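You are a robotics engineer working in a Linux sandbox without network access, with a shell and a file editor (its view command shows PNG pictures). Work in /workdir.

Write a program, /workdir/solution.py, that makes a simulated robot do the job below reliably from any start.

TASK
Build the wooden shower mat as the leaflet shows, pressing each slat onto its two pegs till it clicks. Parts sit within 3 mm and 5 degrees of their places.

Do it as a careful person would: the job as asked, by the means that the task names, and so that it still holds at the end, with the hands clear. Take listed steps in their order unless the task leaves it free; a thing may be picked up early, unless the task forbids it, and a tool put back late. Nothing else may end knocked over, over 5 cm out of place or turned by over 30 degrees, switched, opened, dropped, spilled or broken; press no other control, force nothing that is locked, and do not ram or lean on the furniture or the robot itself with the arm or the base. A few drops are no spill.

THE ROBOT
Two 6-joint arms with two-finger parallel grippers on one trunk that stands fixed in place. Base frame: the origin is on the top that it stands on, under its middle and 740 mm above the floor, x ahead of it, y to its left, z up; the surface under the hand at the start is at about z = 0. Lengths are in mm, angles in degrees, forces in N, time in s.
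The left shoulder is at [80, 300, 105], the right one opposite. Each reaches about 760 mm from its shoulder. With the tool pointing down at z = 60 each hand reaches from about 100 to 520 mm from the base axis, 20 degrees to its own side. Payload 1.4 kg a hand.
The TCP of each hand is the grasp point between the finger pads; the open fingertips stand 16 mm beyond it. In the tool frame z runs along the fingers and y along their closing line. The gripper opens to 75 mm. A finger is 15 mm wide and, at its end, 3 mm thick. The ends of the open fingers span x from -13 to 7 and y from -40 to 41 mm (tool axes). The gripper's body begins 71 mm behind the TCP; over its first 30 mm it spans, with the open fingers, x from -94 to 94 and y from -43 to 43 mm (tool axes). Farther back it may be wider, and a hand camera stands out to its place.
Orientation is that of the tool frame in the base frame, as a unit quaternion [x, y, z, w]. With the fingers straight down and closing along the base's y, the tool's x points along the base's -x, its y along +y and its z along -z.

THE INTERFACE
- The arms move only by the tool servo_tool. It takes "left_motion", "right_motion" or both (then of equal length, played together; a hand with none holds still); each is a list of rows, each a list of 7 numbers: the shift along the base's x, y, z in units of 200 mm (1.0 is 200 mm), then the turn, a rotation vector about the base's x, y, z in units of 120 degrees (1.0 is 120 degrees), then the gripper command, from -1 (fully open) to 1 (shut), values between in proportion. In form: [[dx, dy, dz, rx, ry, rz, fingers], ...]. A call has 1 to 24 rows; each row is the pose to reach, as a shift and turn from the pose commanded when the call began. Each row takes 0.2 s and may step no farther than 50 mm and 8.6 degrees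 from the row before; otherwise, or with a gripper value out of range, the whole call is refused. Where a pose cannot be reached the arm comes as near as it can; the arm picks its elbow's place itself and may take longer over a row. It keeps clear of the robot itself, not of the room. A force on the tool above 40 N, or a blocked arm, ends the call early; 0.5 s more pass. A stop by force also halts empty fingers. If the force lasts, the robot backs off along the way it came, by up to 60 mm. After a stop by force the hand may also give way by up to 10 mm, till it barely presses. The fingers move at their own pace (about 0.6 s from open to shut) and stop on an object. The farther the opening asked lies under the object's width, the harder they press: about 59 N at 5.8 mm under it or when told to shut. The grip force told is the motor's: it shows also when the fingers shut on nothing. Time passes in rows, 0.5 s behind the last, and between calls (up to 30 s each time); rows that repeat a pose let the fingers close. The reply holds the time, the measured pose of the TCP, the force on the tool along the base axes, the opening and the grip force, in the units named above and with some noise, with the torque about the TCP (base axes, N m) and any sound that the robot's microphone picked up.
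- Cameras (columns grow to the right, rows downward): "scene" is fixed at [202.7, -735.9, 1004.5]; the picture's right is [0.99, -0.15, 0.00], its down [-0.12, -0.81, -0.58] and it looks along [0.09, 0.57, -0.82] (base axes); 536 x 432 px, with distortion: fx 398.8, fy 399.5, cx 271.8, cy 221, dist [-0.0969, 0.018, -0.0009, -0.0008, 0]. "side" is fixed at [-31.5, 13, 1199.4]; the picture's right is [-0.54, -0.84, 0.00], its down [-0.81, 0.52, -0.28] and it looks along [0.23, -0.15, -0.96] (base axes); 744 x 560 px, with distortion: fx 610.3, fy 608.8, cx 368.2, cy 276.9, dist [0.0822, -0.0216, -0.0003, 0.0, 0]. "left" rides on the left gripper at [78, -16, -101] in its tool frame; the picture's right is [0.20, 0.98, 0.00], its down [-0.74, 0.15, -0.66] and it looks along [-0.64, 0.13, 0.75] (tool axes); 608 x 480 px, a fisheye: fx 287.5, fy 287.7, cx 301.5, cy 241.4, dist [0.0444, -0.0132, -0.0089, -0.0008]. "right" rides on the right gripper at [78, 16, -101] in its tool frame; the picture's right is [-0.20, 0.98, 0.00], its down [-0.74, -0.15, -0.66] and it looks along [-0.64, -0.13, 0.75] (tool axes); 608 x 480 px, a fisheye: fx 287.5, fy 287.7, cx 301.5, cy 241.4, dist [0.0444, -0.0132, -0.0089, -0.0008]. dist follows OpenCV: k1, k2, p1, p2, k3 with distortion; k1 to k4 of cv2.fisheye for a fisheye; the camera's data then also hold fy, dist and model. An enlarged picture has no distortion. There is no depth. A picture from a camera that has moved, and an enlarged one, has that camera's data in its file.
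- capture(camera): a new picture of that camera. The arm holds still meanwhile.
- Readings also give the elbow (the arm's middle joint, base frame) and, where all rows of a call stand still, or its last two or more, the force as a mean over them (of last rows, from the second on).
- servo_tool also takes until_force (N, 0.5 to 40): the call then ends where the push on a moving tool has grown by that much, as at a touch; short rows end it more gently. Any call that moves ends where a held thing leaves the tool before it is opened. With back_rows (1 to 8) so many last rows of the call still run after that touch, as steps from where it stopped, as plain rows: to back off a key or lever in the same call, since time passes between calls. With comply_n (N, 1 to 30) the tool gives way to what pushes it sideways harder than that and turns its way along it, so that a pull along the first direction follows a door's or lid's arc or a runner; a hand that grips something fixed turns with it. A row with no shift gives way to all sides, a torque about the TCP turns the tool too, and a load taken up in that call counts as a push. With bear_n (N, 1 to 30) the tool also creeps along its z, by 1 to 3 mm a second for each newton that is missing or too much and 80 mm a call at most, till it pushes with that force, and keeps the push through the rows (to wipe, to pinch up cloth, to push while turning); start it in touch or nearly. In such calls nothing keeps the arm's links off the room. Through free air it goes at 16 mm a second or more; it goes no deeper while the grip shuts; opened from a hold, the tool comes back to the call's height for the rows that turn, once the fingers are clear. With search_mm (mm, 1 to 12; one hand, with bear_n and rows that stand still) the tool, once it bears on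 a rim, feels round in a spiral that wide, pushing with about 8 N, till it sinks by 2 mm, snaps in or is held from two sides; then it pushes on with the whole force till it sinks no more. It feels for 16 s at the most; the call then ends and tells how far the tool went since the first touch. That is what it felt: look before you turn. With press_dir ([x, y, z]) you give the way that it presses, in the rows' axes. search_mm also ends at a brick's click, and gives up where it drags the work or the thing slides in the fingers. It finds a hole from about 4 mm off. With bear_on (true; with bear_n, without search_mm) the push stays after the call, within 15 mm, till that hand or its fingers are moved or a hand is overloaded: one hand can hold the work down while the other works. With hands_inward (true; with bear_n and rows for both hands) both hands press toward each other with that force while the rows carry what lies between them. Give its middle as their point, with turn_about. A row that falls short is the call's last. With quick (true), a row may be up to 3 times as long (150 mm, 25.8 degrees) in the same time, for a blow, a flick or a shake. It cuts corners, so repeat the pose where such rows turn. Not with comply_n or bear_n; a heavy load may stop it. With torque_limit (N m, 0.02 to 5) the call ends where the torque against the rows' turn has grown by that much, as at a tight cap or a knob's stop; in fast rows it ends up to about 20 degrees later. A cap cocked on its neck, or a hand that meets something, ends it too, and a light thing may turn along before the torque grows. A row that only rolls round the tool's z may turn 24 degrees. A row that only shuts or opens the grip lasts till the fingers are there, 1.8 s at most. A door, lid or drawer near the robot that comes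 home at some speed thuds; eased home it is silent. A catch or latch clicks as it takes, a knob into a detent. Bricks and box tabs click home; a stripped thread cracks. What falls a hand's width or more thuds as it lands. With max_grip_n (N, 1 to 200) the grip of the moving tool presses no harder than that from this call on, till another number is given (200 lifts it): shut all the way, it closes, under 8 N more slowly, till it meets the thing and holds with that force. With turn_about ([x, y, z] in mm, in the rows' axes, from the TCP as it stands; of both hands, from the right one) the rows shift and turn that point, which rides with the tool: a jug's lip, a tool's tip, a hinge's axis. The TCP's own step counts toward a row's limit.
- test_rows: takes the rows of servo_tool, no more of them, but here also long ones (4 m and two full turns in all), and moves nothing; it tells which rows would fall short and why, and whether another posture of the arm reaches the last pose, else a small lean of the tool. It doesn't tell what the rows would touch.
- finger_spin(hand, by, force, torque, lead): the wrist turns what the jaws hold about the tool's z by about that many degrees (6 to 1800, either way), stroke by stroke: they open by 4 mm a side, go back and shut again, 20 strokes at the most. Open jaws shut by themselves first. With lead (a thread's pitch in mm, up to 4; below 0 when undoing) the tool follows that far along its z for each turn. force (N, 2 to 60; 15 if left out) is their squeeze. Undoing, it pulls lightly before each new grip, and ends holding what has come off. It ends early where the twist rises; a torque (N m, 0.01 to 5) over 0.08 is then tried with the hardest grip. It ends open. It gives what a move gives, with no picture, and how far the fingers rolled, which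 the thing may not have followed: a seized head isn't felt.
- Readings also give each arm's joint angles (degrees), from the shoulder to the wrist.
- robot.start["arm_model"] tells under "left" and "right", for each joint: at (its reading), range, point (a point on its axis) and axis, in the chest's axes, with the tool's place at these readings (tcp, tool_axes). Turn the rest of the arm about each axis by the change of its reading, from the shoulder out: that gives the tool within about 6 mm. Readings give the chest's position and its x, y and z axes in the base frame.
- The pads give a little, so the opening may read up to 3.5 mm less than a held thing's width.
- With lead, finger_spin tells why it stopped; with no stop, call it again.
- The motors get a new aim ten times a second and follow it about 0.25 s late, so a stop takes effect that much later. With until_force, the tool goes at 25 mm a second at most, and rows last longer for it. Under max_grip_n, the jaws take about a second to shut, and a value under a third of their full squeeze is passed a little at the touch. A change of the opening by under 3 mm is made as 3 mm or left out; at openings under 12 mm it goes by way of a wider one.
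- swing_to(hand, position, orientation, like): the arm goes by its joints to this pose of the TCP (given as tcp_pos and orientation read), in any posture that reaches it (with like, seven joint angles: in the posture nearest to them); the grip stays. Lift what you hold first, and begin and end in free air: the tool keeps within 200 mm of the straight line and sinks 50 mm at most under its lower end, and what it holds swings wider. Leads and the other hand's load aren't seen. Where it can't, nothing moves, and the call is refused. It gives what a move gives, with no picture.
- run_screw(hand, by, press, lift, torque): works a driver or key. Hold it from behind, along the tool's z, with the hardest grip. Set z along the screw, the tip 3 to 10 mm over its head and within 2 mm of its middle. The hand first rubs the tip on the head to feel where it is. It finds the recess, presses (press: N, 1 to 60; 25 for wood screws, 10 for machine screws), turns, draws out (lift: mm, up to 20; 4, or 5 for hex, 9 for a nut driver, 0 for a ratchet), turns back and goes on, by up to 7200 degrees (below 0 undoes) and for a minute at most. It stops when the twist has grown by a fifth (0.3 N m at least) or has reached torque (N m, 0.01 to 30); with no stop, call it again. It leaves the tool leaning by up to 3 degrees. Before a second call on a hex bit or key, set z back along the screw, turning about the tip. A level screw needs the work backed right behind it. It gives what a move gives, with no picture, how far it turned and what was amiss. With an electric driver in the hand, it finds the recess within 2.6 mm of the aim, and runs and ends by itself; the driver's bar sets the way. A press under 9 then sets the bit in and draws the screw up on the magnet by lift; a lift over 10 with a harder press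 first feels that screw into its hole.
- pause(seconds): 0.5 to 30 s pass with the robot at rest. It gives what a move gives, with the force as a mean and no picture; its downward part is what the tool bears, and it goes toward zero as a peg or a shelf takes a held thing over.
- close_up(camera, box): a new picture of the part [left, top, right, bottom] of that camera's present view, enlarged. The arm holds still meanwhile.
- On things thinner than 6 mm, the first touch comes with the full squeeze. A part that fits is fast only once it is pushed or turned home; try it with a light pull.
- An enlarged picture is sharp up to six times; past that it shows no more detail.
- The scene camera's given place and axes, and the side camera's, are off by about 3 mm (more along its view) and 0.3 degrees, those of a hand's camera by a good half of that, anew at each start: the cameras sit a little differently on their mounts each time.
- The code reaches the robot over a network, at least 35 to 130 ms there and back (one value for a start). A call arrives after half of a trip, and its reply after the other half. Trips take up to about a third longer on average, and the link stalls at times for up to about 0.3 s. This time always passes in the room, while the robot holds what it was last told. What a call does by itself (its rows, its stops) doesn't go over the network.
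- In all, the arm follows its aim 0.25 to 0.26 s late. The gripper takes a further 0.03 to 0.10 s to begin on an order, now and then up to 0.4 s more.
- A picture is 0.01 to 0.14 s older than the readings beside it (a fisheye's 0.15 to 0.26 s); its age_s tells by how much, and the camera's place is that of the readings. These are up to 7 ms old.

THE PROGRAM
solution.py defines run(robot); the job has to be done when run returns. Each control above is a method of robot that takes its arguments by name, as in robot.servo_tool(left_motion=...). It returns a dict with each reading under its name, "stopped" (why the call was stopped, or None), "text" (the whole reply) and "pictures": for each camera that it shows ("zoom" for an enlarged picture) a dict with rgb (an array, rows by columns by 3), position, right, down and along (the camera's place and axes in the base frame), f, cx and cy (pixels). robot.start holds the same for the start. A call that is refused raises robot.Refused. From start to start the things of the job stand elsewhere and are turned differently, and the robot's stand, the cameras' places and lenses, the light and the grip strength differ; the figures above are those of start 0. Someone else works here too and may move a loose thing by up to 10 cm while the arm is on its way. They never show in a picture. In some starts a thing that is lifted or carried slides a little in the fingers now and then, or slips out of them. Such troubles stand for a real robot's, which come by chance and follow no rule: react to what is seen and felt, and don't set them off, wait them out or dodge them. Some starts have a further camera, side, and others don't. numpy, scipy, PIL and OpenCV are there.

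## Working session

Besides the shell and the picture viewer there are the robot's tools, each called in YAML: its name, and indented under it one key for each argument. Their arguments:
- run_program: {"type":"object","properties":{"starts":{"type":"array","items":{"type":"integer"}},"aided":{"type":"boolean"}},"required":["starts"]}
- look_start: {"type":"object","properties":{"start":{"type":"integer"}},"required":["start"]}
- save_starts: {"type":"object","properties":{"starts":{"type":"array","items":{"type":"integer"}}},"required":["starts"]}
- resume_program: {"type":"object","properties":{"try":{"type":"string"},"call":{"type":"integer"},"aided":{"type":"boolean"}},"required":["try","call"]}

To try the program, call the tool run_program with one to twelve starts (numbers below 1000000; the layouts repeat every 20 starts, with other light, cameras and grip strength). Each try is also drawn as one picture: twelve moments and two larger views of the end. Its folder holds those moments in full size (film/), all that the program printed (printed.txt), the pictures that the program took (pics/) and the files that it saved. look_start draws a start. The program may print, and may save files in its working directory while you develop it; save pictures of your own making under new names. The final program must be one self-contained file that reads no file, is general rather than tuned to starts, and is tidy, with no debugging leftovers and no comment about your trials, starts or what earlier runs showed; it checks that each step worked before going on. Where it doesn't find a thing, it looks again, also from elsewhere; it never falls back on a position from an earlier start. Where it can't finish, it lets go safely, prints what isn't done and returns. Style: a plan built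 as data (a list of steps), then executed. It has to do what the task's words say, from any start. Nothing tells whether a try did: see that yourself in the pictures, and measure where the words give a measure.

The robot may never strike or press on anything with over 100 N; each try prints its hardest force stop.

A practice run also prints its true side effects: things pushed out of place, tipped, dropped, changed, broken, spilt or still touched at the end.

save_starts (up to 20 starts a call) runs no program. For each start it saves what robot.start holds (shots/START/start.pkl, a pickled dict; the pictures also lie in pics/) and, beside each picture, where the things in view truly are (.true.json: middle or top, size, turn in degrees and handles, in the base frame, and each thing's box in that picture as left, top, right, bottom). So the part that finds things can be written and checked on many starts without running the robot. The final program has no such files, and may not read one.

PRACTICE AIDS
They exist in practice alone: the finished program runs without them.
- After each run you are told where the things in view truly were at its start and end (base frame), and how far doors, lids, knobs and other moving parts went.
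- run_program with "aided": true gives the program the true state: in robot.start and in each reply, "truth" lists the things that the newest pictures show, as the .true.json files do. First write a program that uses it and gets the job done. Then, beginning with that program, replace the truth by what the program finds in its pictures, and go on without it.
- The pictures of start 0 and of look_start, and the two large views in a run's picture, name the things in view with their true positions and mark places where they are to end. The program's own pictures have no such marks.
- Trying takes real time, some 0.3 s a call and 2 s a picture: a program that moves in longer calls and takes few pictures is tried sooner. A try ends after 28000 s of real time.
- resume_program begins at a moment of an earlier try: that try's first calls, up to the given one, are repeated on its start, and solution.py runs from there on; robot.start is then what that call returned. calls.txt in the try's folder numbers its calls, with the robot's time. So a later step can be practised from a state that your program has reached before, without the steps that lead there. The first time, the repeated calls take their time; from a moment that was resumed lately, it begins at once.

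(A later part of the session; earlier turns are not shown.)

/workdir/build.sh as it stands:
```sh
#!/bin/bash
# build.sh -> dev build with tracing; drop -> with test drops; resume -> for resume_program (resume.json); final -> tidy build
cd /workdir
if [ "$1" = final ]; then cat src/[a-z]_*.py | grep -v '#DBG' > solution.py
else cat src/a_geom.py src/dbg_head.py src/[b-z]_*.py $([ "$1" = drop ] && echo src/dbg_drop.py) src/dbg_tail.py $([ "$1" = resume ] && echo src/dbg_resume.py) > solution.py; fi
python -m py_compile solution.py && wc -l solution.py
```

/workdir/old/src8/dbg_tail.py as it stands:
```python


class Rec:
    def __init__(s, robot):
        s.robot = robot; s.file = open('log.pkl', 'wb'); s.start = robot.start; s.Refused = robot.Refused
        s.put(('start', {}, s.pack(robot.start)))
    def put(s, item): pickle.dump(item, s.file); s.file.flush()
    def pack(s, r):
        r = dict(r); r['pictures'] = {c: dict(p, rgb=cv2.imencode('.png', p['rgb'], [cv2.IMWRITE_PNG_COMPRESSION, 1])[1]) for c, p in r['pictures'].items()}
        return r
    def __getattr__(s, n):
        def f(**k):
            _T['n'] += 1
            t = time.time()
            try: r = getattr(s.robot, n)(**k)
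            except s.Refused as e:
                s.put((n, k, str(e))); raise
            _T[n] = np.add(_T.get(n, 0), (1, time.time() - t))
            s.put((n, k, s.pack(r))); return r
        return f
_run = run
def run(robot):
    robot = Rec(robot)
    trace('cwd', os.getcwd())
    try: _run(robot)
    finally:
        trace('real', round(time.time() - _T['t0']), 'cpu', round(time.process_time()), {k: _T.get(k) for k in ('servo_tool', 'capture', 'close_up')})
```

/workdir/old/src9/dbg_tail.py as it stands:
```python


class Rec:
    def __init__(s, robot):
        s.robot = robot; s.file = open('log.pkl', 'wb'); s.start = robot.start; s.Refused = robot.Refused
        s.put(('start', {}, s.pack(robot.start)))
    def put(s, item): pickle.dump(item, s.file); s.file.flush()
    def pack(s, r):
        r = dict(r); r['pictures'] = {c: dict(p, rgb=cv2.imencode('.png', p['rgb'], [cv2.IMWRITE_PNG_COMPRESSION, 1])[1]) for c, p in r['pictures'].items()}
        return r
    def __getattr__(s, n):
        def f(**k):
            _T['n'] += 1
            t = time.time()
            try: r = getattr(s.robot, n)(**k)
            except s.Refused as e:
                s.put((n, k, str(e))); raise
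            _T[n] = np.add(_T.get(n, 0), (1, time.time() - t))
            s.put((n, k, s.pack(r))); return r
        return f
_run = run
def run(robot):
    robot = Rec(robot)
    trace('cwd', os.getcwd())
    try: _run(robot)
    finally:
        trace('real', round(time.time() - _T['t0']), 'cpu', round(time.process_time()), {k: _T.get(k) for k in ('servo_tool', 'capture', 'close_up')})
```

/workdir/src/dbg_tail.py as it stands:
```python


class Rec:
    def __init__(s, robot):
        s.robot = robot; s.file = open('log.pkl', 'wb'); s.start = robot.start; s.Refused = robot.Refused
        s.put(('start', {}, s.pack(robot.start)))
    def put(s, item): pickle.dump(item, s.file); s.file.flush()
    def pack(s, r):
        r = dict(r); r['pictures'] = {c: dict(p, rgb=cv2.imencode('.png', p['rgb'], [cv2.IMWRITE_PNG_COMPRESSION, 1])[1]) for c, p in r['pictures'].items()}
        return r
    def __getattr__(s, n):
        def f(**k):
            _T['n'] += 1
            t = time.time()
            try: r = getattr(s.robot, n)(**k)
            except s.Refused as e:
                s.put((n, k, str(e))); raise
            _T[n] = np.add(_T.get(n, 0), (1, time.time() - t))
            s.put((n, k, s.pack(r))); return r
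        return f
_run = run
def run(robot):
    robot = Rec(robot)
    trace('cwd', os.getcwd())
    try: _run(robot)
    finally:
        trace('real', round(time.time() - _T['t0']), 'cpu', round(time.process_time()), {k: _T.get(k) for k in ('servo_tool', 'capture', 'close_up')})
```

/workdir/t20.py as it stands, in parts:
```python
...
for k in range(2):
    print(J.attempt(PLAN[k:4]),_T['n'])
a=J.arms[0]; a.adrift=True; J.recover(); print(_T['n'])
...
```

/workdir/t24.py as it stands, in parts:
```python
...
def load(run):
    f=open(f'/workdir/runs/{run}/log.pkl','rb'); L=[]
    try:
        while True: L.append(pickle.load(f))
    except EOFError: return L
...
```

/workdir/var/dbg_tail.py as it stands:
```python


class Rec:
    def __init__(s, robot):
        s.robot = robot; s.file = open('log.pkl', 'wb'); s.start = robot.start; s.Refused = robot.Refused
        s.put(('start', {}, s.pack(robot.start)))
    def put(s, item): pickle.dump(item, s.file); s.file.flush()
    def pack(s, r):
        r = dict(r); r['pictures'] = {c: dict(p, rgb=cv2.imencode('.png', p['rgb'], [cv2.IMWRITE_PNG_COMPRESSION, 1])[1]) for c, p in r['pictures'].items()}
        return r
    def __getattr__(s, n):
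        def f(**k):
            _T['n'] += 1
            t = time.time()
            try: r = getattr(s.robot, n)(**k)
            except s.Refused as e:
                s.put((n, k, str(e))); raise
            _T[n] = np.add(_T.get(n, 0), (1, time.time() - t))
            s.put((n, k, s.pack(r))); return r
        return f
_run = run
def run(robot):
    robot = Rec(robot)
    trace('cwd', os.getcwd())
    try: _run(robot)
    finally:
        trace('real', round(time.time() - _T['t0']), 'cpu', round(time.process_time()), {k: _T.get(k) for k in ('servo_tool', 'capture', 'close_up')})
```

```bash
cd /workdir && awk '$1>=430 && $1<=462' runs/022_start300/trace.txt | cut -c1-190; python - <<'E'
import pickle
f=open('runs/022_start300/log.pkl','rb'); n=0
while True:
    it=pickle.load(f)
    if n in (430,437,447,455,460,470):
        print(n,it[2]['right_joint angles'],it[2]['right_tcp_pos'])
    if n==0: print(it[2]['arm_model']['right']['range'])
    if n==470: break
    n+=1
E
```

```text
 430   send right 24 cmd-q [-0.2  2.8 -5.   4.1  0.4 -1.3] F [-9.8, -4.0, -3.7] gap 39.6  ['stops so far: 1, the hardest at 43 N']
 431   look right c431 563 0.87 [-0.7  0.5  0.3 -0.7  0.4 -0.1] spread [0.2 0.2 0.4 0.1 0.1 0.1] 
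 431   held 117 0.9 [-0.1  0.5 -0.8 -0.3  0.3  0.4] still 0.9
 432   send right 7 cmd-q [-0.8 -0.6 -2.4  1.2 -1.7 -1.3] F [11.5, 5.9, 2.0] gap 39.6  ['stops so far: 1, the hardest at 43 N']
 432     step [-1.3 -0.   5.1 -4.9 -1.8 -1.3] short [-0. -0. -0.  0. -0. -0.] miss [ -1.5  -1.5 -13.6  -1.2   0.7  -0.4] sag [ 0.1 -0.5 -0.5  0.1  0.2  0.1] play [0.6 1.8 1.1 1.4 1.1 0.8]
 433   send right 6 cmd-q [-0.1 -1.4 -2.1  1.  -1.1 -1.1] F [12.7, 4.1, 1.4] gap 39.6  ['stops so far: 1, the hardest at 43 N']
 433     step [ 0.  -1.7  0.   0.  -0.4 -0.4] short [-0.  0. -0.  0. -0. -0.] miss [-2.6 -0.1 -0.3 -0.4 -1.1 -0.2] sag [ 0.1 -0.5 -0.5  0.1  0.2  0.1] play [0.6 1.8 1.1 1.4 1.1 0.8]
 434   send right 6 cmd-q [-0.1  2.1 -2.5  0.9  0.4 -1.1] F [-5.1, -3.5, 0.6] gap 39.6  ['stops so far: 1, the hardest at 43 N']
 434     step [ 0.   1.3  0.  -0.9  0.2 -0.2] short [-0.  0. -0.  0. -0. -0.] miss [ 1.5 -0.3 -1.6 -1.3 -1.6 -0.2] sag [ 0.1 -0.5 -0.5  0.1  0.2  0.1] play [0.6 1.8 1.1 1.4 1.1 0.8]
 435   send right 3 cmd-q [ 0.  -0.4 -1.7  2.  -0.9  0.1] F [12.6, 4.3, 4.1] gap 39.6  ['stops so far: 1, the hardest at 43 N']
 435     step [ 0.  -0.   0.   0.3 -0.4  0. ] short [-0.  0. -0.  0. -0.  0.] miss [-2.7 -1.1 -6.4 -1.4 -0.7 -0.1] sag [ 0.1 -0.5 -0.5  0.1  0.2  0.1] play [0.6 1.8 1.1 1.4 1.1 0.8]
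 436   send right 5 cmd-q [ 0.1 -0.3 -3.4  2.6  0.  -0. ] F [4.6, 1.4, -1.4] gap 39.6  ['stops so far: 1, the hardest at 43 N']
 436     step [ 0.  -0.  -1.4  0.8  0.   0. ] short [-0.  0. -0.  0. -0. -0.] miss [-2.6 -1.6 -6.1 -1.5 -0.9 -0.2] sag [ 0.1 -0.5 -0.5  0.1  0.2  0.1] play [0.6 1.8 1.1 1.4 1.1 0.8]
 437   send right 5 cmd-q [ 0.1 -0.3 -3.4  2.5 -0.9  0.1] F [2.3, 0.7, -1.8] gap 39.6  ['stops so far: 1, the hardest at 43 N']
 437     step [ 0.   0.  -1.3  0.7 -0.3  0. ] short [ 0.  0. -0.  0. -0.  0.] miss [-2.9 -1.1 -6.2 -1.3 -1.  -0.2] sag [ 0.1 -0.5 -0.5  0.1  0.2  0.1] play [0.6 1.8 1.1 1.4 1.1 0.8]
 438   look right c438 345 0.9 [ 0.4 -2.5 -0.3 -0.5 -0.2  0. ] spread [0.2 0.1 0.3 0.1 0.1 0.1] 
 438   held 129 0.96 [-0.2  0.1 -0.6 -0.4 -1.4 -0.2] still 0.96
 438 steer 14 [-1.6 -3.6 -6.  -0.3 -0.9  0.2]
 439   send right 5 cmd-q [ 0.  -0.6 -2.5  1.1 -1.5  0.5] F [8.4, 2.7, 0.5] gap 39.6  ['stops so far: 1, the hardest at 43 N']
 439     step [ 0.  -0.  -1.   0.  -0.8  0.5] short [-0. -0. -0.  0. -0. -0.] miss [ 0.7 -1.5 -5.6  0.2 -1.6 -0.6] sag [ 0.1 -0.5 -0.5  0.1  0.2  0.1] play [0.6 1.8 1.1 1.4 1.1 0.8]
 440   send right 4 cmd-q [ 0.   2.4 -4.3  4.1 -1.4 -1. ] F [-13.4, -5.1, -3.9] gap 39.6  ['stops so far: 1, the hardest at 43 N']
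 440     step [ 0.   1.8 -4.4  4.3 -0.6 -0.5] short [-0.  0. -0.  0. -0. -0.] miss [ 0.7 -1.2 -2.6  0.  -1.1 -0.3] sag [ 0.1 -0.5 -0.5  0.1  0.2  0.1] play [0.6 1.8 1.1 1.4 1.1 0.8]
 441   send right 4 cmd-q [ 0.1 -1.5 -2.   1.1 -1.3 -0.1] F [13.7, 4.0, 2.1] gap 39.6  ['stops so far: 1, the hardest at 43 N']
 441     step [ 0.  -0.3  0.   0.  -0.5  0. ] short [ 0.  0. -0.  0. -0. -0.] miss [-0.8 -2.  -0.8  0.2 -1.6 -0.4] sag [ 0.1 -0.5 -0.5  0.1  0.2  0.1] play [0.6 1.8 1.1 1.4 1.1 0.8]
 442   send right 4 cmd-q [ 0.  -0.6 -1.6  0.6 -1.3 -1. ] F [11.0, 3.1, 3.0] gap 39.6  ['stops so far: 1, the hardest at 43 N']
 442     step [ 0.   0.  -0.  -0.3 -0.5 -0.3] short [-0. -0. -0.  0. -0. -0.] miss [ 3.  -0.1 -5.7  0.6 -2.5 -0.3] sag [ 0.1 -0.5 -0.5  0.1  0.2  0.1] play [0.6 1.8 1.1 1.4 1.1 0.8]
 443   look right c443 312 0.92 [-0.1 -0.3 -0.1 -0.2  0.2 -0. ] spread [0.2 0.1 0.3 0.1 0.1 0.1] 
 443   held 122 0.85 [ 0.1 -0.3  0.2 -0.5  0.1  0.4] still 0.85
 443 steer 14 [ 4.6  0.1 -6.   0.3 -1.7 -0.6]
 444   send right 5 cmd-q [-0.  -0.4 -3.3  3.9 -1.5 -1.2] F [4.4, 0.8, -2.5] gap 39.6  ['stops so far: 1, the hardest at 43 N']
 444     step [ 0.   0.  -1.4  2.3 -0.6 -0.6] short [-0.  0. -0.  0. -0. -0.] miss [ 2.9 -0.4 -5.9  0.3 -1.8 -0.5] sag [ 0.1 -0.5 -0.5  0.1  0.2  0.1] play [0.6 1.8 1.1 1.4 1.1 0.8]
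 445   send right 5 cmd-q [ 0.1 -0.4 -3.3  3.7 -1.3 -1.2] F [3.6, 1.2, -2.3] gap 39.6  ['stops so far: 1, the hardest at 43 N']
 445     step [ 0.  -0.  -1.4  2.1 -0.5 -0.4] short [ 0.  0. -0.  0. -0. -0.] miss [ 2.4 -0.7 -5.8  0.3 -1.8 -0.5] sag [ 0.1 -0.5 -0.5  0.1  0.2  0.1] play [0.6 1.8 1.1 1.4 1.1 0.8]
 446   send right 5 cmd-q [ 0.  -0.5 -3.4  3.6 -1.4 -1.2] F [8.6, 2.7, -0.5] gap 39.6  ['stops so far: 1, the hardest at 43 N']
 446     step [ 0.  -0.  -1.4  2.  -0.6 -0.4] short [-0.  0. -0.  0. -0. -0.] miss [ 0.9 -0.9 -7.2  0.2 -1.6 -0.5] sag [ 0.1 -0.5 -0.5  0.1  0.2  0.1] play [0.6 1.8 1.1 1.4 1.1 0.8]
 447   send right 4 cmd-q [ 0.   2.7 -4.7  4.1 -1.3 -1. ] F [-11.7, -4.4, -4.2] gap 39.6  ['stops so far: 1, the hardest at 43 N']
 447     step [ 0.   1.6 -4.5  4.5 -0.5 -0.4] short [-0.  0. -0.  0. -0. -0.] miss [-0.9 -1.5 -2.4 -0.1 -1.  -0.3] sag [ 0.1 -0.5 -0.5  0.1  0.2  0.1] play [0.6 1.8 1.1 1.4 1.1 0.8]
 448   look right c448 374 0.88 [ 1.5  0.4  1.6  0.3 -0.5 -0.1] spread [0.2 0.1 0.3 0.1 0.1 0.1] 
 448   held 133 0.94 [-0.2  0.7  0.3 -0.6  0.2 -0.1] still 0.94
 448 steer 14 [ 0.5 -0.7 -1.1  0.  -1.  -0.1]
 449   send right 11 cmd-q [ 0.   3.8 -1.5  0.6  0.1 -0.1] F [-2.4, -0.7, 8.6] gap 39.6  ['stops so far: 1, the hardest at 43 N']
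 450   look right c450 372 0.85 [-1.8 -0.5  1.3  0.1  0.1  0. ] spread [0.2 0.1 0.2 0.1 0.1 0.1] 
 450   held 134 0.99 [ 0.1 -0.5 -0.6 -0.1  0.   0.1] still 0.99
 450 on pegs [ 2.3 -3.4  8.5  0.6 -0.1 -0.3] 
 451   send right 6 cmd-q [-0.3 -1.7 -2.6  1.8 -1.  -0.8] F [6.3, 3.5, -2.2] gap 39.6  ['stops so far: 1, the hardest at 43 N']
 452   send right 4 cmd-q [-0.1 -0.6 -1.6  0.7 -1.6 -1.1] F [9.7, 3.7, 1.5] gap 39.6  ['stops so far: 1, the hardest at 43 N']
 452     step [ 0.   0.   0.  -0.5 -1.2 -0.3] short [-0. -0. -0.  0. -0. -0.] miss [ 3.1  0.5 -4.8  0.7 -1.9 -0.3] sag [ 0.1 -0.5 -0.5  0.1  0.2  0.1] play [0.6 1.8 1.1 1.4 1.1 0.8]
 453   send right 4 cmd-q [-0.1 -0.6 -3.4  3.7 -1.2 -1. ] F [6.2, 1.4, -0.8] gap 39.6  ['stops so far: 1, the hardest at 43 N']
 453     step [ 0.  -0.  -1.2  2.  -0.3 -0.2] short [-0. -0. -0.  0. -0. -0.] miss [ 0.9  0.4 -8.   0.5 -1.5 -0.1] sag [ 0.1 -0.5 -0.5  0.1  0.2  0.1] play [0.6 1.8 1.1 1.4 1.1 0.8]
 454   send right 5 cmd-q [ 0.1 -0.5 -3.8  4.  -0.   0.1] F [-2.4, -1.0, -5.3] gap 39.6  ['stops so far: 1, the hardest at 43 N']
 454     step [ 0.   0.  -1.9  2.2  0.   0. ] short [ 0.  0. -0.  0. -0.  0.] miss [ 0.9 -0.6 -9.4  0.2 -1.6 -0.2] sag [ 0.1 -0.5 -0.5  0.1  0.2  0.1] play [0.6 1.8 1.1 1.4 1.1 0.8]
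 455   send right 5 cmd-q [ 0.  -0.5 -3.8  4.  -1.  -0. ] F [0.3, -1.4, -3.6] gap 39.6  ['stops so far: 1, the hardest at 43 N']
 455     step [ 0.  -0.  -2.2  2.4 -0.3  0. ] short [-0.  0. -0.  0. -0. -0.] miss [ 0.6  0.2 -9.   0.4 -1.6 -0.2] sag [ 0.1 -0.5 -0.5  0.1  0.2  0.1] play [0.6 1.8 1.1 1.4 1.1 0.8]
 456   look right c456 308 0.91 [-1.6 -0.3 -1.2 -0.2  0.3  0.1] spread [0.2 0.1 0.3 0.1 0.1 0.1] 
 456   held 110 0.98 [-0.1 -0.  -0.1 -0.4 -0.3  0. ] still 0.98
 456 steer 14 [  0.6   0.5 -10.1   0.5  -0.9   0. ]
 457   send right 6 cmd-q [ 0.  -0.5 -4.3  4.2  0.   0. ] F [-1.2, -1.0, -4.8] gap 39.6  ['stops so far: 1, the hardest at 43 N']
 457     step [ 0.  -0.  -2.3  2.2  0.   0. ] short [-0.  0. -0.  0. -0. -0.] miss [ -0.7  -0.4 -11.7   0.4  -1.1   0. ] sag [ 0.1 -0.5 -0.5  0.1  0.2  0.1] play [0.6 1.8 1.1 1.4 1.1 0.8]
 458   send right 6 cmd-q [ 0.  -0.5 -4.2  4.1  0.2  0.1] F [-0.1, -0.6, -4.1] gap 39.6  ['stops so far: 1, the hardest at 43 N']
 458     step [ 0.  -0.  -2.7  2.7  0.   0. ] short [-0. -0. -0.  0. -0. -0.] miss [ -0.7  -0.3 -11.5   0.4  -1.1   0. ] sag [ 0.1 -0.5 -0.5  0.1  0.2  0.1] play [0.6 1.8 1.1 1.4 1.1 0.8]
 459   send right 6 cmd-q [ 0.  -0.6 -4.2  4.1  0.2  0.1] F [-0.6, -1.0, -4.7] gap 39.6  ['stops so far: 1, the hardest at 43 N']
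 459     step [ 0.  -0.  -2.6  2.6  0.   0. ] short [-0. -0. -0.  0. -0. -0.] miss [ -0.7  -0.2 -11.5   0.4  -1.1   0. ] sag [ 0.1 -0.5 -0.5  0.1  0.2  0.1] play [0.6 1.8 1.1 1.4 1.1 0.8]
 460   send right 6 cmd-q [ 0.1 -0.4 -4.   3.9  0.3  0.1] F [-1.3, -1.0, -3.9] gap 39.6  ['stops so far: 1, the hardest at 43 N']
 460     step [ 0.  -0.  -2.6  2.6  0.   0. ] short [ 0.  0. -0.  0.  0.  0.] miss [-0.6 -0.3 -9.4  0.5 -1.2 -0. ] sag [ 0.1 -0.5 -0.5  0.1  0.2  0.1] play [0.6 1.8 1.1 1.4 1.1 0.8]
 461   look right c461 289 0.91 [-0.2  0.5 -0.1  0.1  0.1  0. ] spread [0.2 0.1 0.3 0.1 0.1 0.1] 
 461   held 121 0.98 [-0.1 -0.1  0.1 -0.4  0.4  0.1] still 0.98
 461 steer 14 [ 0.9  1.  -9.5  0.2 -0.7 -0. ]
 462   send right 6 cmd-q [ 0.  -0.6 -3.9  3.8  1.1  0.1] F [0.0, -0.1, -4.9] gap 39.6  ['stops so far: 1, the hardest at 43 N']
 462     step [ 0.  -0.  -2.2  2.2  0.2  0. ] short [-0. -0. -0.  0. -0.  0.] miss [ -0.5  -0.6 -10.4  -0.2  -0.8  -0. ] sag [ 0.1 -0.5 -0.5  0.1  0.2  0.1] play [0.6 1.8 1.1 1.4 1.1 0.8]
[[-148.0, 173.0], [-88.0, 118.0], [0.0, 0.0], [2.0, 175.0], [-88.0, 88.0], [2.0, 178.0], [-118.0, 118.0]]
430 [23.2, 42.7, 0.0, 52.9, 75.7, 77.6, -65.9] [491.6, -119.2, 89.7]
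437 [22.5, 40.0, 0.0, 66.2, 63.7, 77.5, -66.6] [493.1, -124.7, 51.4]
447 [22.6, 39.3, 0.0, 66.7, 62.8, 77.3, -66.1] [494.4, -122.1, 55.4]
455 [22.7, 38.6, 0.0, 69.9, 59.4, 77.2, -66.1] [494.4, -120.9, 47.0]
460 [22.8, 38.5, 0.0, 70.0, 59.3, 77.4, -66.1] [494.8, -121.0, 47.8]
470 [23.0, 38.2, 0.0, 70.8, 58.4, 78.2, -65.7] [494.8, -121.5, 46.1]
```

```bash
cd /workdir && rm -rf old/src10 && cp -r src old/src10 && sed -i 's/J.attempt(PLAN\[k:4\])/J.attempt("x",10,J.perform,PLAN[k:4],collections.Counter())/' t20.py && ./build.sh && df -h /workdir | tail -1 && du -sh runs
```

```text
1710 solution.py
/dev/vda        252G  9.0G   73G  12% /
6.8G	runs
```

run_program:
  starts: [400,401,402,403,404,405,406,407,408,409,410,411]

```text
start 400: the program ran to its end; ended at 845 s after 509 calls; force stops 0; side effects: none; picture: runs/026_start400/film.png
truly, at the start (base frame, mm): cream slat middle [252.0, 167.0, 20.0], turned -14.0 degrees; cream slat middle [290.0, -336.0, 20.0], turned 0.0 degrees; cream slat middle [460.0, 378.0, 20.0], turned 31.0 degrees; cream slat middle [453.0, -260.0, 20.0], turned 0.0 degrees; orange slat middle [248.0, 352.0, 20.0], turned -131.0 degrees; orange slat middle [220.0, -240.0, 20.0], turned 171.0 degrees; orange slat middle [498.0, 277.0, 20.0], turned -178.0 degrees; orange slat middle [519.0, -506.0, 14.0], turned 30.0 degrees; brown slat middle [290.0, 246.0, 20.0], turned 0.0 degrees; brown slat middle [213.0, -481.0, 18.0], turned 173.0 degrees; brown slat middle [453.0, 170.0, 20.0], turned 0.0 degrees; brown slat middle [429.0, -370.0, 20.0], turned -105.0 degrees; drainage grid middle [370.0, -45.0, 20.0], turned -90.0 degrees; shower mat kit board middle [370.0, -45.0, 10.0], turned -90.0 degrees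; leaflet middle [642.0, -65.0, 133.0], turned -90.0 degrees
truly, at the end (base frame, mm): cream slat middle [343.0, 31.0, 27.0], turned -90.0 degrees; cream slat middle [293.0, -71.0, 27.0], turned 0.0 degrees; cream slat middle [445.0, -18.0, 27.0], turned 0.0 degrees; cream slat middle [395.0, -121.0, 27.0], turned 90.0 degrees; orange slat middle [293.0, 31.0, 27.0], turned 90.0 degrees; orange slat middle [293.0, -121.0, 27.0], turned -180.0 degrees; orange slat middle [445.0, 32.0, 27.0], turned -180.0 degrees; orange slat middle [445.0, -120.0, 27.0], turned 90.0 degrees; brown slat middle [243.0, 31.0, 27.0], turned -90.0 degrees; brown slat middle [495.0, -120.0, 27.0], turned -90.0 degrees; brown slat middle [445.0, 82.0, 27.0], turned 0.0 degrees; brown slat middle [293.0, -171.0, 27.0], turned 180.0 degrees
brown slat, near left: stopped in row 5 (left hand): the held thing left the tool; the commanded pose is now the measured one
brown slat, far right: stopped in row 7 (right hand): the held thing left the tool; the commanded pose is now the measured one
All twelve slats clicked home.

start 401: the program ran to its end; ended at 762 s after 440 calls; force stops 0; side effects: none; picture: runs/026_start401/film.png
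truly, at the start (base frame, mm): cream slat middle [290.0, 220.0, 20.0], turned 0.0 degrees; cream slat middle [230.0, -291.0, 20.0], turned -11.0 degrees; cream slat middle [510.0, 439.0, 19.0], turned 153.0 degrees; cream slat middle [453.0, -210.0, 20.0], turned 0.0 degrees; orange slat middle [212.0, 437.0, 20.0], turned 21.0 degrees; orange slat middle [243.0, -208.0, 20.0], turned 179.0 degrees; orange slat middle [487.0, 330.0, 20.0], turned -177.0 degrees; orange slat middle [474.0, -377.0, 20.0], turned 17.0 degrees; brown slat middle [290.0, 296.0, 20.0], turned 0.0 degrees; brown slat middle [243.0, -391.0, 20.0], turned 2.0 degrees; brown slat middle [453.0, 220.0, 20.0], turned 0.0 degrees; brown slat middle [518.0, -284.0, 20.0], turned 163.0 degrees; drainage grid middle [370.0, 5.0, 20.0], turned -90.0 degrees; shower mat kit board middle [370.0, 5.0, 10.0], turned -90.0 degrees; leaflet middle [642.0, 12.0, 133.0], turned -90.0 degrees
truly, at the end (base frame, mm): cream slat middle [344.0, 81.0, 27.0], turned -90.0 degrees; cream slat middle [294.0, -21.0, 27.0], turned 0.0 degrees; cream slat middle [446.0, 31.0, 27.0], turned -180.0 degrees; cream slat middle [396.0, -71.0, 27.0], turned 90.0 degrees; orange slat middle [294.0, 81.0, 27.0], turned -90.0 degrees; orange slat middle [294.0, -71.0, 27.0], turned -180.0 degrees; orange slat middle [446.0, 81.0, 27.0], turned -180.0 degrees; orange slat middle [446.0, -71.0, 27.0], turned 90.0 degrees; brown slat middle [244.0, 80.0, 27.0], turned -90.0 degrees; brown slat middle [294.0, -121.0, 27.0], turned 0.0 degrees; brown slat middle [446.0, 131.0, 27.0], turned 1.0 degrees; brown slat middle [496.0, -71.0, 27.0], turned -90.0 degrees
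cream slat, far left: the slat is not where it was seen
All twelve slats clicked home.

start 402: the program ran to its end; ended at 780 s after 441 calls; force stops 0; side effects: none; picture: runs/026_start402/film.png
truly, at the start (base frame, mm): cream slat middle [290.0, 220.0, 20.0], turned 0.0 degrees; cream slat middle [349.0, -392.0, 20.0], turned -80.0 degrees; cream slat middle [515.0, 450.0, 18.0], turned 47.0 degrees; cream slat middle [453.0, -210.0, 20.0], turned 0.0 degrees; orange slat middle [361.0, 417.0, 20.0], turned -9.0 degrees; orange slat middle [290.0, -210.0, 20.0], turned 0.0 degrees; orange slat middle [453.0, 296.0, 20.0], turned 0.0 degrees; orange slat middle [536.0, -405.0, 20.0], turned -174.0 degrees; brown slat middle [214.0, 326.0, 20.0], turned -128.0 degrees; brown slat middle [227.0, -424.0, 20.0], turned 163.0 degrees; brown slat middle [453.0, 220.0, 20.0], turned 0.0 degrees; brown slat middle [453.0, -286.0, 20.0], turned 0.0 degrees; drainage grid middle [370.0, 5.0, 20.0], turned -90.0 degrees; shower mat kit board middle [370.0, 5.0, 10.0], turned -90.0 degrees; leaflet middle [650.0, 45.0, 133.0], turned -90.0 degrees
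truly, at the end (base frame, mm): cream slat middle [343.0, 81.0, 27.0], turned -90.0 degrees; cream slat middle [395.0, -71.0, 27.0], turned 90.0 degrees; cream slat middle [445.0, 31.0, 27.0], turned 0.0 degrees; cream slat middle [293.0, -21.0, 27.0], turned 0.0 degrees; orange slat middle [445.0, 81.0, 27.0], turned 0.0 degrees; orange slat middle [293.0, -71.0, 27.0], turned 0.0 degrees; orange slat middle [293.0, 81.0, 27.0], turned -90.0 degrees; orange slat middle [445.0, -71.0, 27.0], turned -90.0 degrees; brown slat middle [243.0, 81.0, 27.0], turned 90.0 degrees; brown slat middle [293.0, -121.0, 27.0], turned 180.0 degrees; brown slat middle [445.0, 131.0, 27.0], turned 0.0 degrees; brown slat middle [495.0, -71.0, 27.0], turned 90.0 degrees
All twelve slats clicked home.

start 403: the program ran to its end; ended at 714 s after 410 calls; force stops 0; side effects: none; picture: runs/026_start403/film.png
truly, at the start (base frame, mm): cream slat middle [290.0, 220.0, 20.0], turned 0.0 degrees; cream slat middle [290.0, -286.0, 20.0], turned 0.0 degrees; cream slat middle [488.0, 402.0, 20.0], turned -98.0 degrees; cream slat middle [453.0, -210.0, 20.0], turned 0.0 degrees; orange slat middle [357.0, 395.0, 20.0], turned -18.0 degrees; orange slat middle [236.0, -203.0, 20.0], turned -19.0 degrees; orange slat middle [453.0, 296.0, 20.0], turned 0.0 degrees; orange slat middle [432.0, -416.0, 20.0], turned -128.0 degrees; brown slat middle [240.0, 305.0, 20.0], turned -178.0 degrees; brown slat middle [220.0, -372.0, 20.0], turned -1.0 degrees; brown slat middle [453.0, 220.0, 20.0], turned 0.0 degrees; brown slat middle [453.0, -286.0, 20.0], turned 0.0 degrees; drainage grid middle [370.0, 5.0, 20.0], turned -90.0 degrees; shower mat kit board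 middle [370.0, 5.0, 10.0], turned -90.0 degrees; leaflet middle [640.0, 5.0, 133.0], turned -90.0 degrees
truly, at the end (base frame, mm): cream slat middle [344.0, 81.0, 27.0], turned -90.0 degrees; cream slat middle [294.0, -21.0, 27.0], turned 0.0 degrees; cream slat middle [446.0, 31.0, 27.0], turned 180.0 degrees; cream slat middle [396.0, -71.0, 27.0], turned 90.0 degrees; orange slat middle [294.0, 81.0, 27.0], turned -90.0 degrees; orange slat middle [294.0, -71.0, 27.0], turned 0.0 degrees; orange slat middle [446.0, 81.0, 27.0], turned 0.0 degrees; orange slat middle [446.0, -71.0, 27.0], turned -90.0 degrees; brown slat middle [244.0, 81.0, 27.0], turned 90.0 degrees; brown slat middle [496.0, -71.0, 27.0], turned -91.0 degrees; brown slat middle [446.0, 131.0, 27.0], turned 1.0 degrees; brown slat middle [294.0, -121.0, 27.0], turned 0.0 degrees
All twelve slats clicked home.

start 404: the program ran to its end; ended at 773 s after 446 calls; force stops 0; side effects: none; picture: runs/026_start404/film.png
truly, at the start (base frame, mm): cream slat middle [290.0, 220.0, 20.0], turned 0.0 degrees; cream slat middle [244.0, -277.0, 20.0], turned -8.0 degrees; cream slat middle [458.0, 417.0, 20.0], turned 80.0 degrees; cream slat middle [453.0, -210.0, 20.0], turned 0.0 degrees; orange slat middle [217.0, 391.0, 20.0], turned 31.0 degrees; orange slat middle [290.0, -210.0, 20.0], turned 0.0 degrees; orange slat middle [453.0, 296.0, 20.0], turned 0.0 degrees; orange slat middle [504.0, -409.0, 20.0], turned -137.0 degrees; brown slat middle [342.0, 330.0, 20.0], turned 94.0 degrees; brown slat middle [319.0, -423.0, 20.0], turned -6.0 degrees; brown slat middle [453.0, 220.0, 20.0], turned 0.0 degrees; brown slat middle [453.0, -286.0, 20.0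], turned 0.0 degrees; drainage grid middle [370.0, 5.0, 20.0], turned -90.0 degrees; shower mat kit board middle [370.0, 5.0, 10.0], turned -90.0 degrees; leaflet middle [640.0, 5.0, 133.0], turned -90.0 degrees
truly, at the end (base frame, mm): cream slat middle [343.0, 81.0, 27.0], turned -90.0 degrees; cream slat middle [293.0, -21.0, 27.0], turned 0.0 degrees; cream slat middle [445.0, 31.0, 27.0], turned 0.0 degrees; cream slat middle [395.0, -71.0, 27.0], turned 90.0 degrees; orange slat middle [293.0, 81.0, 27.0], turned -90.0 degrees; orange slat middle [293.0, -71.0, 27.0], turned 0.0 degrees; orange slat middle [445.0, 81.0, 27.0], turned 1.0 degrees; orange slat middle [445.0, -71.0, 27.0], turned -90.0 degrees; brown slat middle [243.0, 81.0, 27.0], turned -90.0 degrees; brown slat middle [293.0, -121.0, 27.0], turned 0.0 degrees; brown slat middle [445.0, 131.0, 27.0], turned 0.0 degrees; brown slat middle [495.0, -71.0, 27.0], turned 90.0 degrees
cream slat, near right: stopped in row 7 (right hand): the held thing left the tool; the commanded pose is now the measured one
All twelve slats clicked home.

start 405: the program ran to its end; ended at 737 s after 419 calls; force stops 0; side effects: none; picture: runs/026_start405/film.png
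truly, at the start (base frame, mm): cream slat middle [240.0, 170.0, 20.0], turned 0.0 degrees; cream slat middle [240.0, -336.0, 20.0], turned 0.0 degrees; cream slat middle [395.0, 372.0, 20.0], turned -60.0 degrees; cream slat middle [403.0, -260.0, 20.0], turned 0.0 degrees; orange slat middle [248.0, 388.0, 20.0], turned -121.0 degrees; orange slat middle [240.0, -260.0, 20.0], turned 0.0 degrees; orange slat middle [403.0, 246.0, 20.0], turned 0.0 degrees; orange slat middle [403.0, -412.0, 20.0], turned 0.0 degrees; brown slat middle [240.0, 246.0, 20.0], turned 0.0 degrees; brown slat middle [401.0, -488.0, 16.0], turned -175.0 degrees; brown slat middle [403.0, 170.0, 20.0], turned 0.0 degrees; brown slat middle [403.0, -336.0, 20.0], turned 0.0 degrees; drainage grid middle [320.0, -45.0, 20.0], turned -90.0 degrees; shower mat kit board middle [320.0, -45.0, 10.0], turned -90.0 degrees; leaflet middle [594.0, -20.0, 133.0], turned -90.0 degrees
truly, at the end (base frame, mm): cream slat middle [293.0, 32.0, 27.0], turned -90.0 degrees; cream slat middle [243.0, -70.0, 27.0], turned 0.0 degrees; cream slat middle [395.0, -18.0, 27.0], turned 0.0 degrees; cream slat middle [345.0, -120.0, 27.0], turned 90.0 degrees; orange slat middle [243.0, 32.0, 27.0], turned 90.0 degrees; orange slat middle [243.0, -120.0, 27.0], turned 0.0 degrees; orange slat middle [395.0, 32.0, 27.0], turned 1.0 degrees; orange slat middle [395.0, -120.0, 27.0], turned 90.0 degrees; brown slat middle [193.0, 31.0, 27.0], turned -90.0 degrees; brown slat middle [445.0, -120.0, 27.0], turned -90.0 degrees; brown slat middle [395.0, 82.0, 27.0], turned 0.0 degrees; brown slat middle [243.0, -170.0, 27.0], turned 0.0 degrees
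All twelve slats clicked home.

start 406: the program ran to its end; ended at 727 s after 417 calls; force stops 0; side effects: none; picture: runs/026_start406/film.png
truly, at the start (base frame, mm): cream slat middle [240.0, 170.0, 20.0], turned 0.0 degrees; cream slat middle [240.0, -336.0, 20.0], turned 0.0 degrees; cream slat middle [476.0, 361.0, 20.0], turned -134.0 degrees; cream slat middle [403.0, -260.0, 20.0], turned 0.0 degrees; orange slat middle [251.0, 375.0, 20.0], turned -85.0 degrees; orange slat middle [234.0, -234.0, 20.0], turned -176.0 degrees; orange slat middle [403.0, 246.0, 20.0], turned 0.0 degrees; orange slat middle [450.0, -447.0, 20.0], turned 132.0 degrees; brown slat middle [240.0, 246.0, 20.0], turned 0.0 degrees; brown slat middle [216.0, -481.0, 19.0], turned -31.0 degrees; brown slat middle [403.0, 170.0, 20.0], turned 0.0 degrees; brown slat middle [403.0, -336.0, 20.0], turned 0.0 degrees; drainage grid middle [320.0, -45.0, 20.0], turned -90.0 degrees; shower mat kit board middle [320.0, -45.0, 10.0], turned -90.0 degrees; leaflet middle [590.0, -45.0, 133.0], turned -90.0 degrees
truly, at the end (base frame, mm): cream slat middle [293.0, 32.0, 27.0], turned -90.0 degrees; cream slat middle [243.0, -71.0, 27.0], turned 0.0 degrees; cream slat middle [395.0, -18.0, 27.0], turned -180.0 degrees; cream slat middle [346.0, -120.0, 27.0], turned 90.0 degrees; orange slat middle [243.0, 31.0, 27.0], turned 90.0 degrees; orange slat middle [244.0, -121.0, 27.0], turned -180.0 degrees; orange slat middle [395.0, 32.0, 27.0], turned 0.0 degrees; orange slat middle [396.0, -120.0, 27.0], turned -90.0 degrees; brown slat middle [193.0, 31.0, 27.0], turned -90.0 degrees; brown slat middle [446.0, -120.0, 27.0], turned 90.0 degrees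; brown slat middle [395.0, 82.0, 27.0], turned 0.0 degrees; brown slat middle [244.0, -171.0, 27.0], turned 0.0 degrees; tape strip middle [389.0, 810.0, 97.0], its own corners [[367.0, 797.0, 124.0], [388.0, 785.0, 124.0], [410.0, 822.0, 69.0], [389.0, 834.0, 69.0]], 73% lying open; tape strip middle [432.0, 785.0, 97.0], its own corners [[411.0, 772.0, 124.0], [431.0, 760.0, 124.0], [453.0, 797.0, 69.0], [432.0, 809.0, 69.0]], 72% lying open
All twelve slats clicked home.

start 407: the program ran to its end; ended at 931 s after 506 calls; force stops 0; side effects: none; picture: runs/026_start407/film.png
truly, at the start (base frame, mm): cream slat middle [290.0, 170.0, 20.0], turned 0.0 degrees; cream slat middle [280.0, -302.0, 20.0], turned 96.0 degrees; cream slat middle [478.0, 394.0, 19.0], turned 118.0 degrees; cream slat middle [453.0, -260.0, 20.0], turned 0.0 degrees; orange slat middle [290.0, 322.0, 20.0], turned 0.0 degrees; orange slat middle [470.0, -491.0, 17.0], turned -19.0 degrees; orange slat middle [453.0, 246.0, 20.0], turned 0.0 degrees; orange slat middle [453.0, -412.0, 20.0], turned 0.0 degrees; brown slat middle [290.0, 246.0, 20.0], turned 0.0 degrees; brown slat middle [212.0, -467.0, 20.0], turned -28.0 degrees; brown slat middle [453.0, 170.0, 20.0], turned 0.0 degrees; brown slat middle [453.0, -336.0, 20.0], turned 0.0 degrees; drainage grid middle [370.0, -45.0, 20.0], turned -90.0 degrees; shower mat kit board middle [370.0, -45.0, 10.0], turned -90.0 degrees; leaflet middle [644.0, -73.0, 133.0], turned -91.0 degrees
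truly, at the end (base frame, mm): cream slat middle [343.0, 31.0, 27.0], turned -90.0 degrees; cream slat middle [294.0, -71.0, 27.0], turned -180.0 degrees; cream slat middle [445.0, -18.0, 27.0], turned -179.0 degrees; cream slat middle [396.0, -121.0, 27.0], turned 90.0 degrees; orange slat middle [293.0, 31.0, 27.0], turned -90.0 degrees; orange slat middle [446.0, -120.0, 27.0], turned 90.0 degrees; orange slat middle [445.0, 32.0, 27.0], turned 0.0 degrees; orange slat middle [294.0, -121.0, 27.0], turned 0.0 degrees; brown slat middle [243.0, 31.0, 27.0], turned -90.0 degrees; brown slat middle [294.0, -171.0, 27.0], turned 0.0 degrees; brown slat middle [445.0, 82.0, 27.0], turned 1.0 degrees; brown slat middle [496.0, -120.0, 27.0], turned 90.0 degrees; tape strip middle [439.0, 810.0, 97.0], its own corners [[417.0, 797.0, 124.0], [438.0, 785.0, 124.0], [460.0, 822.0, 69.0], [439.0, 834.0, 69.0]], 73% lying open
cream slat, far left: the slat is not where it was seen
cream slat, far left: the slat needs another grip
cream slat, near right: stopped in row 7 (right hand): the held thing left the tool; the commanded pose is now the measured one
All twelve slats clicked home.

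start 408: the program ran to its end; ended at 780 s after 437 calls; force stops 0; side effects: none; picture: runs/026_start408/film.png
truly, at the start (base frame, mm): cream slat middle [290.0, 220.0, 20.0], turned 0.0 degrees; cream slat middle [290.0, -286.0, 20.0], turned 0.0 degrees; cream slat middle [482.0, 422.0, 20.0], turned -3.0 degrees; cream slat middle [453.0, -210.0, 20.0], turned 0.0 degrees; orange slat middle [236.0, 397.0, 20.0], turned 177.0 degrees; orange slat middle [248.0, -226.0, 20.0], turned 175.0 degrees; orange slat middle [462.0, 289.0, 20.0], turned 178.0 degrees; orange slat middle [445.0, -431.0, 19.0], turned -69.0 degrees; brown slat middle [223.0, 298.0, 20.0], turned 166.0 degrees; brown slat middle [240.0, -420.0, 20.0], turned 0.0 degrees; brown slat middle [453.0, 220.0, 20.0], turned 0.0 degrees; brown slat middle [453.0, -286.0, 20.0], turned 0.0 degrees; drainage grid middle [370.0, 5.0, 20.0], turned -90.0 degrees; shower mat kit board middle [370.0, 5.0, 10.0], turned -90.0 degrees; leaflet middle [640.0, 5.0, 133.0], turned -90.0 degrees
truly, at the end (base frame, mm): cream slat middle [343.0, 82.0, 27.0], turned -90.0 degrees; cream slat middle [294.0, -20.0, 27.0], turned 0.0 degrees; cream slat middle [445.0, 32.0, 27.0], turned 0.0 degrees; cream slat middle [396.0, -70.0, 27.0], turned 90.0 degrees; orange slat middle [293.0, 82.0, 27.0], turned 90.0 degrees; orange slat middle [294.0, -70.0, 27.0], turned -180.0 degrees; orange slat middle [445.0, 82.0, 27.0], turned -180.0 degrees; orange slat middle [446.0, -70.0, 27.0], turned 90.0 degrees; brown slat middle [243.0, 82.0, 27.0], turned 90.0 degrees; brown slat middle [294.0, -120.0, 27.0], turned 0.0 degrees; brown slat middle [445.0, 132.0, 27.0], turned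 0.0 degrees; brown slat middle [496.0, -70.0, 27.0], turned 90.0 degrees
All twelve slats clicked home.

start 409: the program ran to its end; ended at 880 s after 498 calls; force stops 0; side effects: none; picture: runs/026_start409/film.png
truly, at the start (base frame, mm): cream slat middle [457.0, 448.0, 17.0], turned -169.0 degrees; cream slat middle [290.0, -286.0, 20.0], turned 0.0 degrees; cream slat middle [509.0, 369.0, 20.0], turned 174.0 degrees; cream slat middle [453.0, -210.0, 20.0], turned 0.0 degrees; orange slat middle [255.0, 440.0, 19.0], turned 149.0 degrees; orange slat middle [300.0, -195.0, 20.0], turned -178.0 degrees; orange slat middle [453.0, 296.0, 20.0], turned 0.0 degrees; orange slat middle [233.0, -441.0, 15.0], turned -7.0 degrees; brown slat middle [195.0, 251.0, 19.0], turned -166.0 degrees; brown slat middle [385.0, -438.0, 18.0], turned 108.0 degrees; brown slat middle [453.0, 220.0, 20.0], turned 0.0 degrees; brown slat middle [531.0, -308.0, 20.0], turned 40.0 degrees; drainage grid middle [370.0, 5.0, 20.0], turned -90.0 degrees; shower mat kit board middle [370.0, 5.0, 10.0], turned -90.0 degrees; leaflet middle [640.0, 5.0, 133.0], turned -90.0 degrees
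truly, at the end (base frame, mm): cream slat middle [445.0, 31.0, 27.0], turned 180.0 degrees; cream slat middle [293.0, -21.0, 27.0], turned 0.0 degrees; cream slat middle [343.0, 81.0, 27.0], turned 90.0 degrees; cream slat middle [395.0, -71.0, 27.0], turned 90.0 degrees; orange slat middle [293.0, 81.0, 27.0], turned 90.0 degrees; orange slat middle [293.0, -71.0, 27.0], turned -180.0 degrees; orange slat middle [445.0, 81.0, 27.0], turned 0.0 degrees; orange slat middle [445.0, -71.0, 27.0], turned 90.0 degrees; brown slat middle [243.0, 81.0, 27.0], turned -90.0 degrees; brown slat middle [293.0, -121.0, 27.0], turned -180.0 degrees; brown slat middle [445.0, 131.0, 27.0], turned 0.0 degrees; brown slat middle [495.0, -71.0, 27.0], turned 90.0 degrees
brown slat, far left: stopped in row 5 (left hand): the held thing left the tool; the commanded pose is now the measured one
brown slat, near left: the slat needs another grip
All twelve slats clicked home.

start 410: the program ran to its end; ended at 769 s after 432 calls; force stops 0; side effects: none; picture: runs/026_start410/film.png
truly, at the start (base frame, mm): cream slat middle [282.0, 96.0, 20.0], turned 3.0 degrees; cream slat middle [251.0, -398.0, 20.0], turned -173.0 degrees; cream slat middle [483.0, 342.0, 19.0], turned -39.0 degrees; cream slat middle [453.0, -310.0, 20.0], turned 0.0 degrees; orange slat middle [305.0, 331.0, 20.0], turned -51.0 degrees; orange slat middle [267.0, -315.0, 20.0], turned -164.0 degrees; orange slat middle [525.0, 200.0, 20.0], turned -6.0 degrees; orange slat middle [509.0, -466.0, 20.0], turned 168.0 degrees; brown slat middle [290.0, 196.0, 20.0], turned 0.0 degrees; brown slat middle [246.0, -534.0, 19.0], turned -36.0 degrees; brown slat middle [453.0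, 120.0, 20.0], turned 0.0 degrees; brown slat middle [453.0, -386.0, 20.0], turned 0.0 degrees; drainage grid middle [370.0, -95.0, 20.0], turned -90.0 degrees; shower mat kit board middle [370.0, -95.0, 10.0], turned -90.0 degrees; leaflet middle [640.0, -95.0, 133.0], turned -90.0 degrees
truly, at the end (base frame, mm): cream slat middle [445.0, -68.0, 27.0], turned 0.0 degrees; cream slat middle [293.0, -120.0, 27.0], turned 180.0 degrees; cream slat middle [343.0, -18.0, 27.0], turned -90.0 degrees; cream slat middle [395.0, -170.0, 27.0], turned 90.0 degrees; orange slat middle [293.0, -18.0, 27.0], turned -90.0 degrees; orange slat middle [293.0, -170.0, 27.0], turned -180.0 degrees; orange slat middle [445.0, -18.0, 27.0], turned 0.0 degrees; orange slat middle [445.0, -170.0, 27.0], turned -90.0 degrees; brown slat middle [243.0, -18.0, 27.0], turned -90.0 degrees; brown slat middle [495.0, -170.0, 27.0], turned 90.0 degrees; brown slat middle [445.0, 32.0, 27.0], turned 0.0 degrees; brown slat middle [293.0, -220.0, 27.0], turned 0.0 degrees
All twelve slats clicked home.

start 411: the program ran to its end; ended at 823 s after 448 calls; force stops 0; side effects: none; picture: runs/026_start411/film.png
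truly, at the start (base frame, mm): cream slat middle [274.0, 469.0, 20.0], turned 9.0 degrees; cream slat middle [301.0, -152.0, 20.0], turned 103.0 degrees; cream slat middle [486.0, 528.0, 20.0], turned 80.0 degrees; cream slat middle [453.0, -110.0, 20.0], turned 0.0 degrees; orange slat middle [236.0, 541.0, 17.0], turned 0.0 degrees; orange slat middle [413.0, -366.0, 14.0], turned -25.0 degrees; orange slat middle [453.0, 396.0, 20.0], turned 0.0 degrees; orange slat middle [453.0, -262.0, 20.0], turned 0.0 degrees; brown slat middle [290.0, 396.0, 20.0], turned 0.0 degrees; brown slat middle [278.0, -300.0, 20.0], turned -136.0 degrees; brown slat middle [453.0, 320.0, 20.0], turned 0.0 degrees; brown slat middle [453.0, -186.0, 20.0], turned 0.0 degrees; drainage grid middle [370.0, 105.0, 20.0], turned -90.0 degrees; shower mat kit board middle [370.0, 105.0, 10.0], turned -90.0 degrees; leaflet middle [646.0, 98.0, 133.0], turned -90.0 degrees
truly, at the end (base frame, mm): cream slat middle [343.0, 181.0, 27.0], turned -90.0 degrees; cream slat middle [294.0, 79.0, 27.0], turned 0.0 degrees; cream slat middle [445.0, 131.0, 27.0], turned 0.0 degrees; cream slat middle [396.0, 29.0, 27.0], turned 90.0 degrees; orange slat middle [445.0, 181.0, 27.0], turned 0.0 degrees; orange slat middle [446.0, 29.0, 27.0], turned 90.0 degrees; orange slat middle [293.0, 181.0, 27.0], turned -90.0 degrees; orange slat middle [294.0, 29.0, 27.0], turned 0.0 degrees; brown slat middle [243.0, 181.0, 27.0], turned -90.0 degrees; brown slat middle [496.0, 29.0, 27.0], turned -90.0 degrees; brown slat middle [445.0, 231.0, 27.0], turned 0.0 degrees; brown slat middle [294.0, -21.0, 27.0], turned 0.0 degrees
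brown slat, far right: stopped in row 6 (right hand): the held thing left the tool; the commanded pose is now the measured one
All twelve slats clicked home.
```

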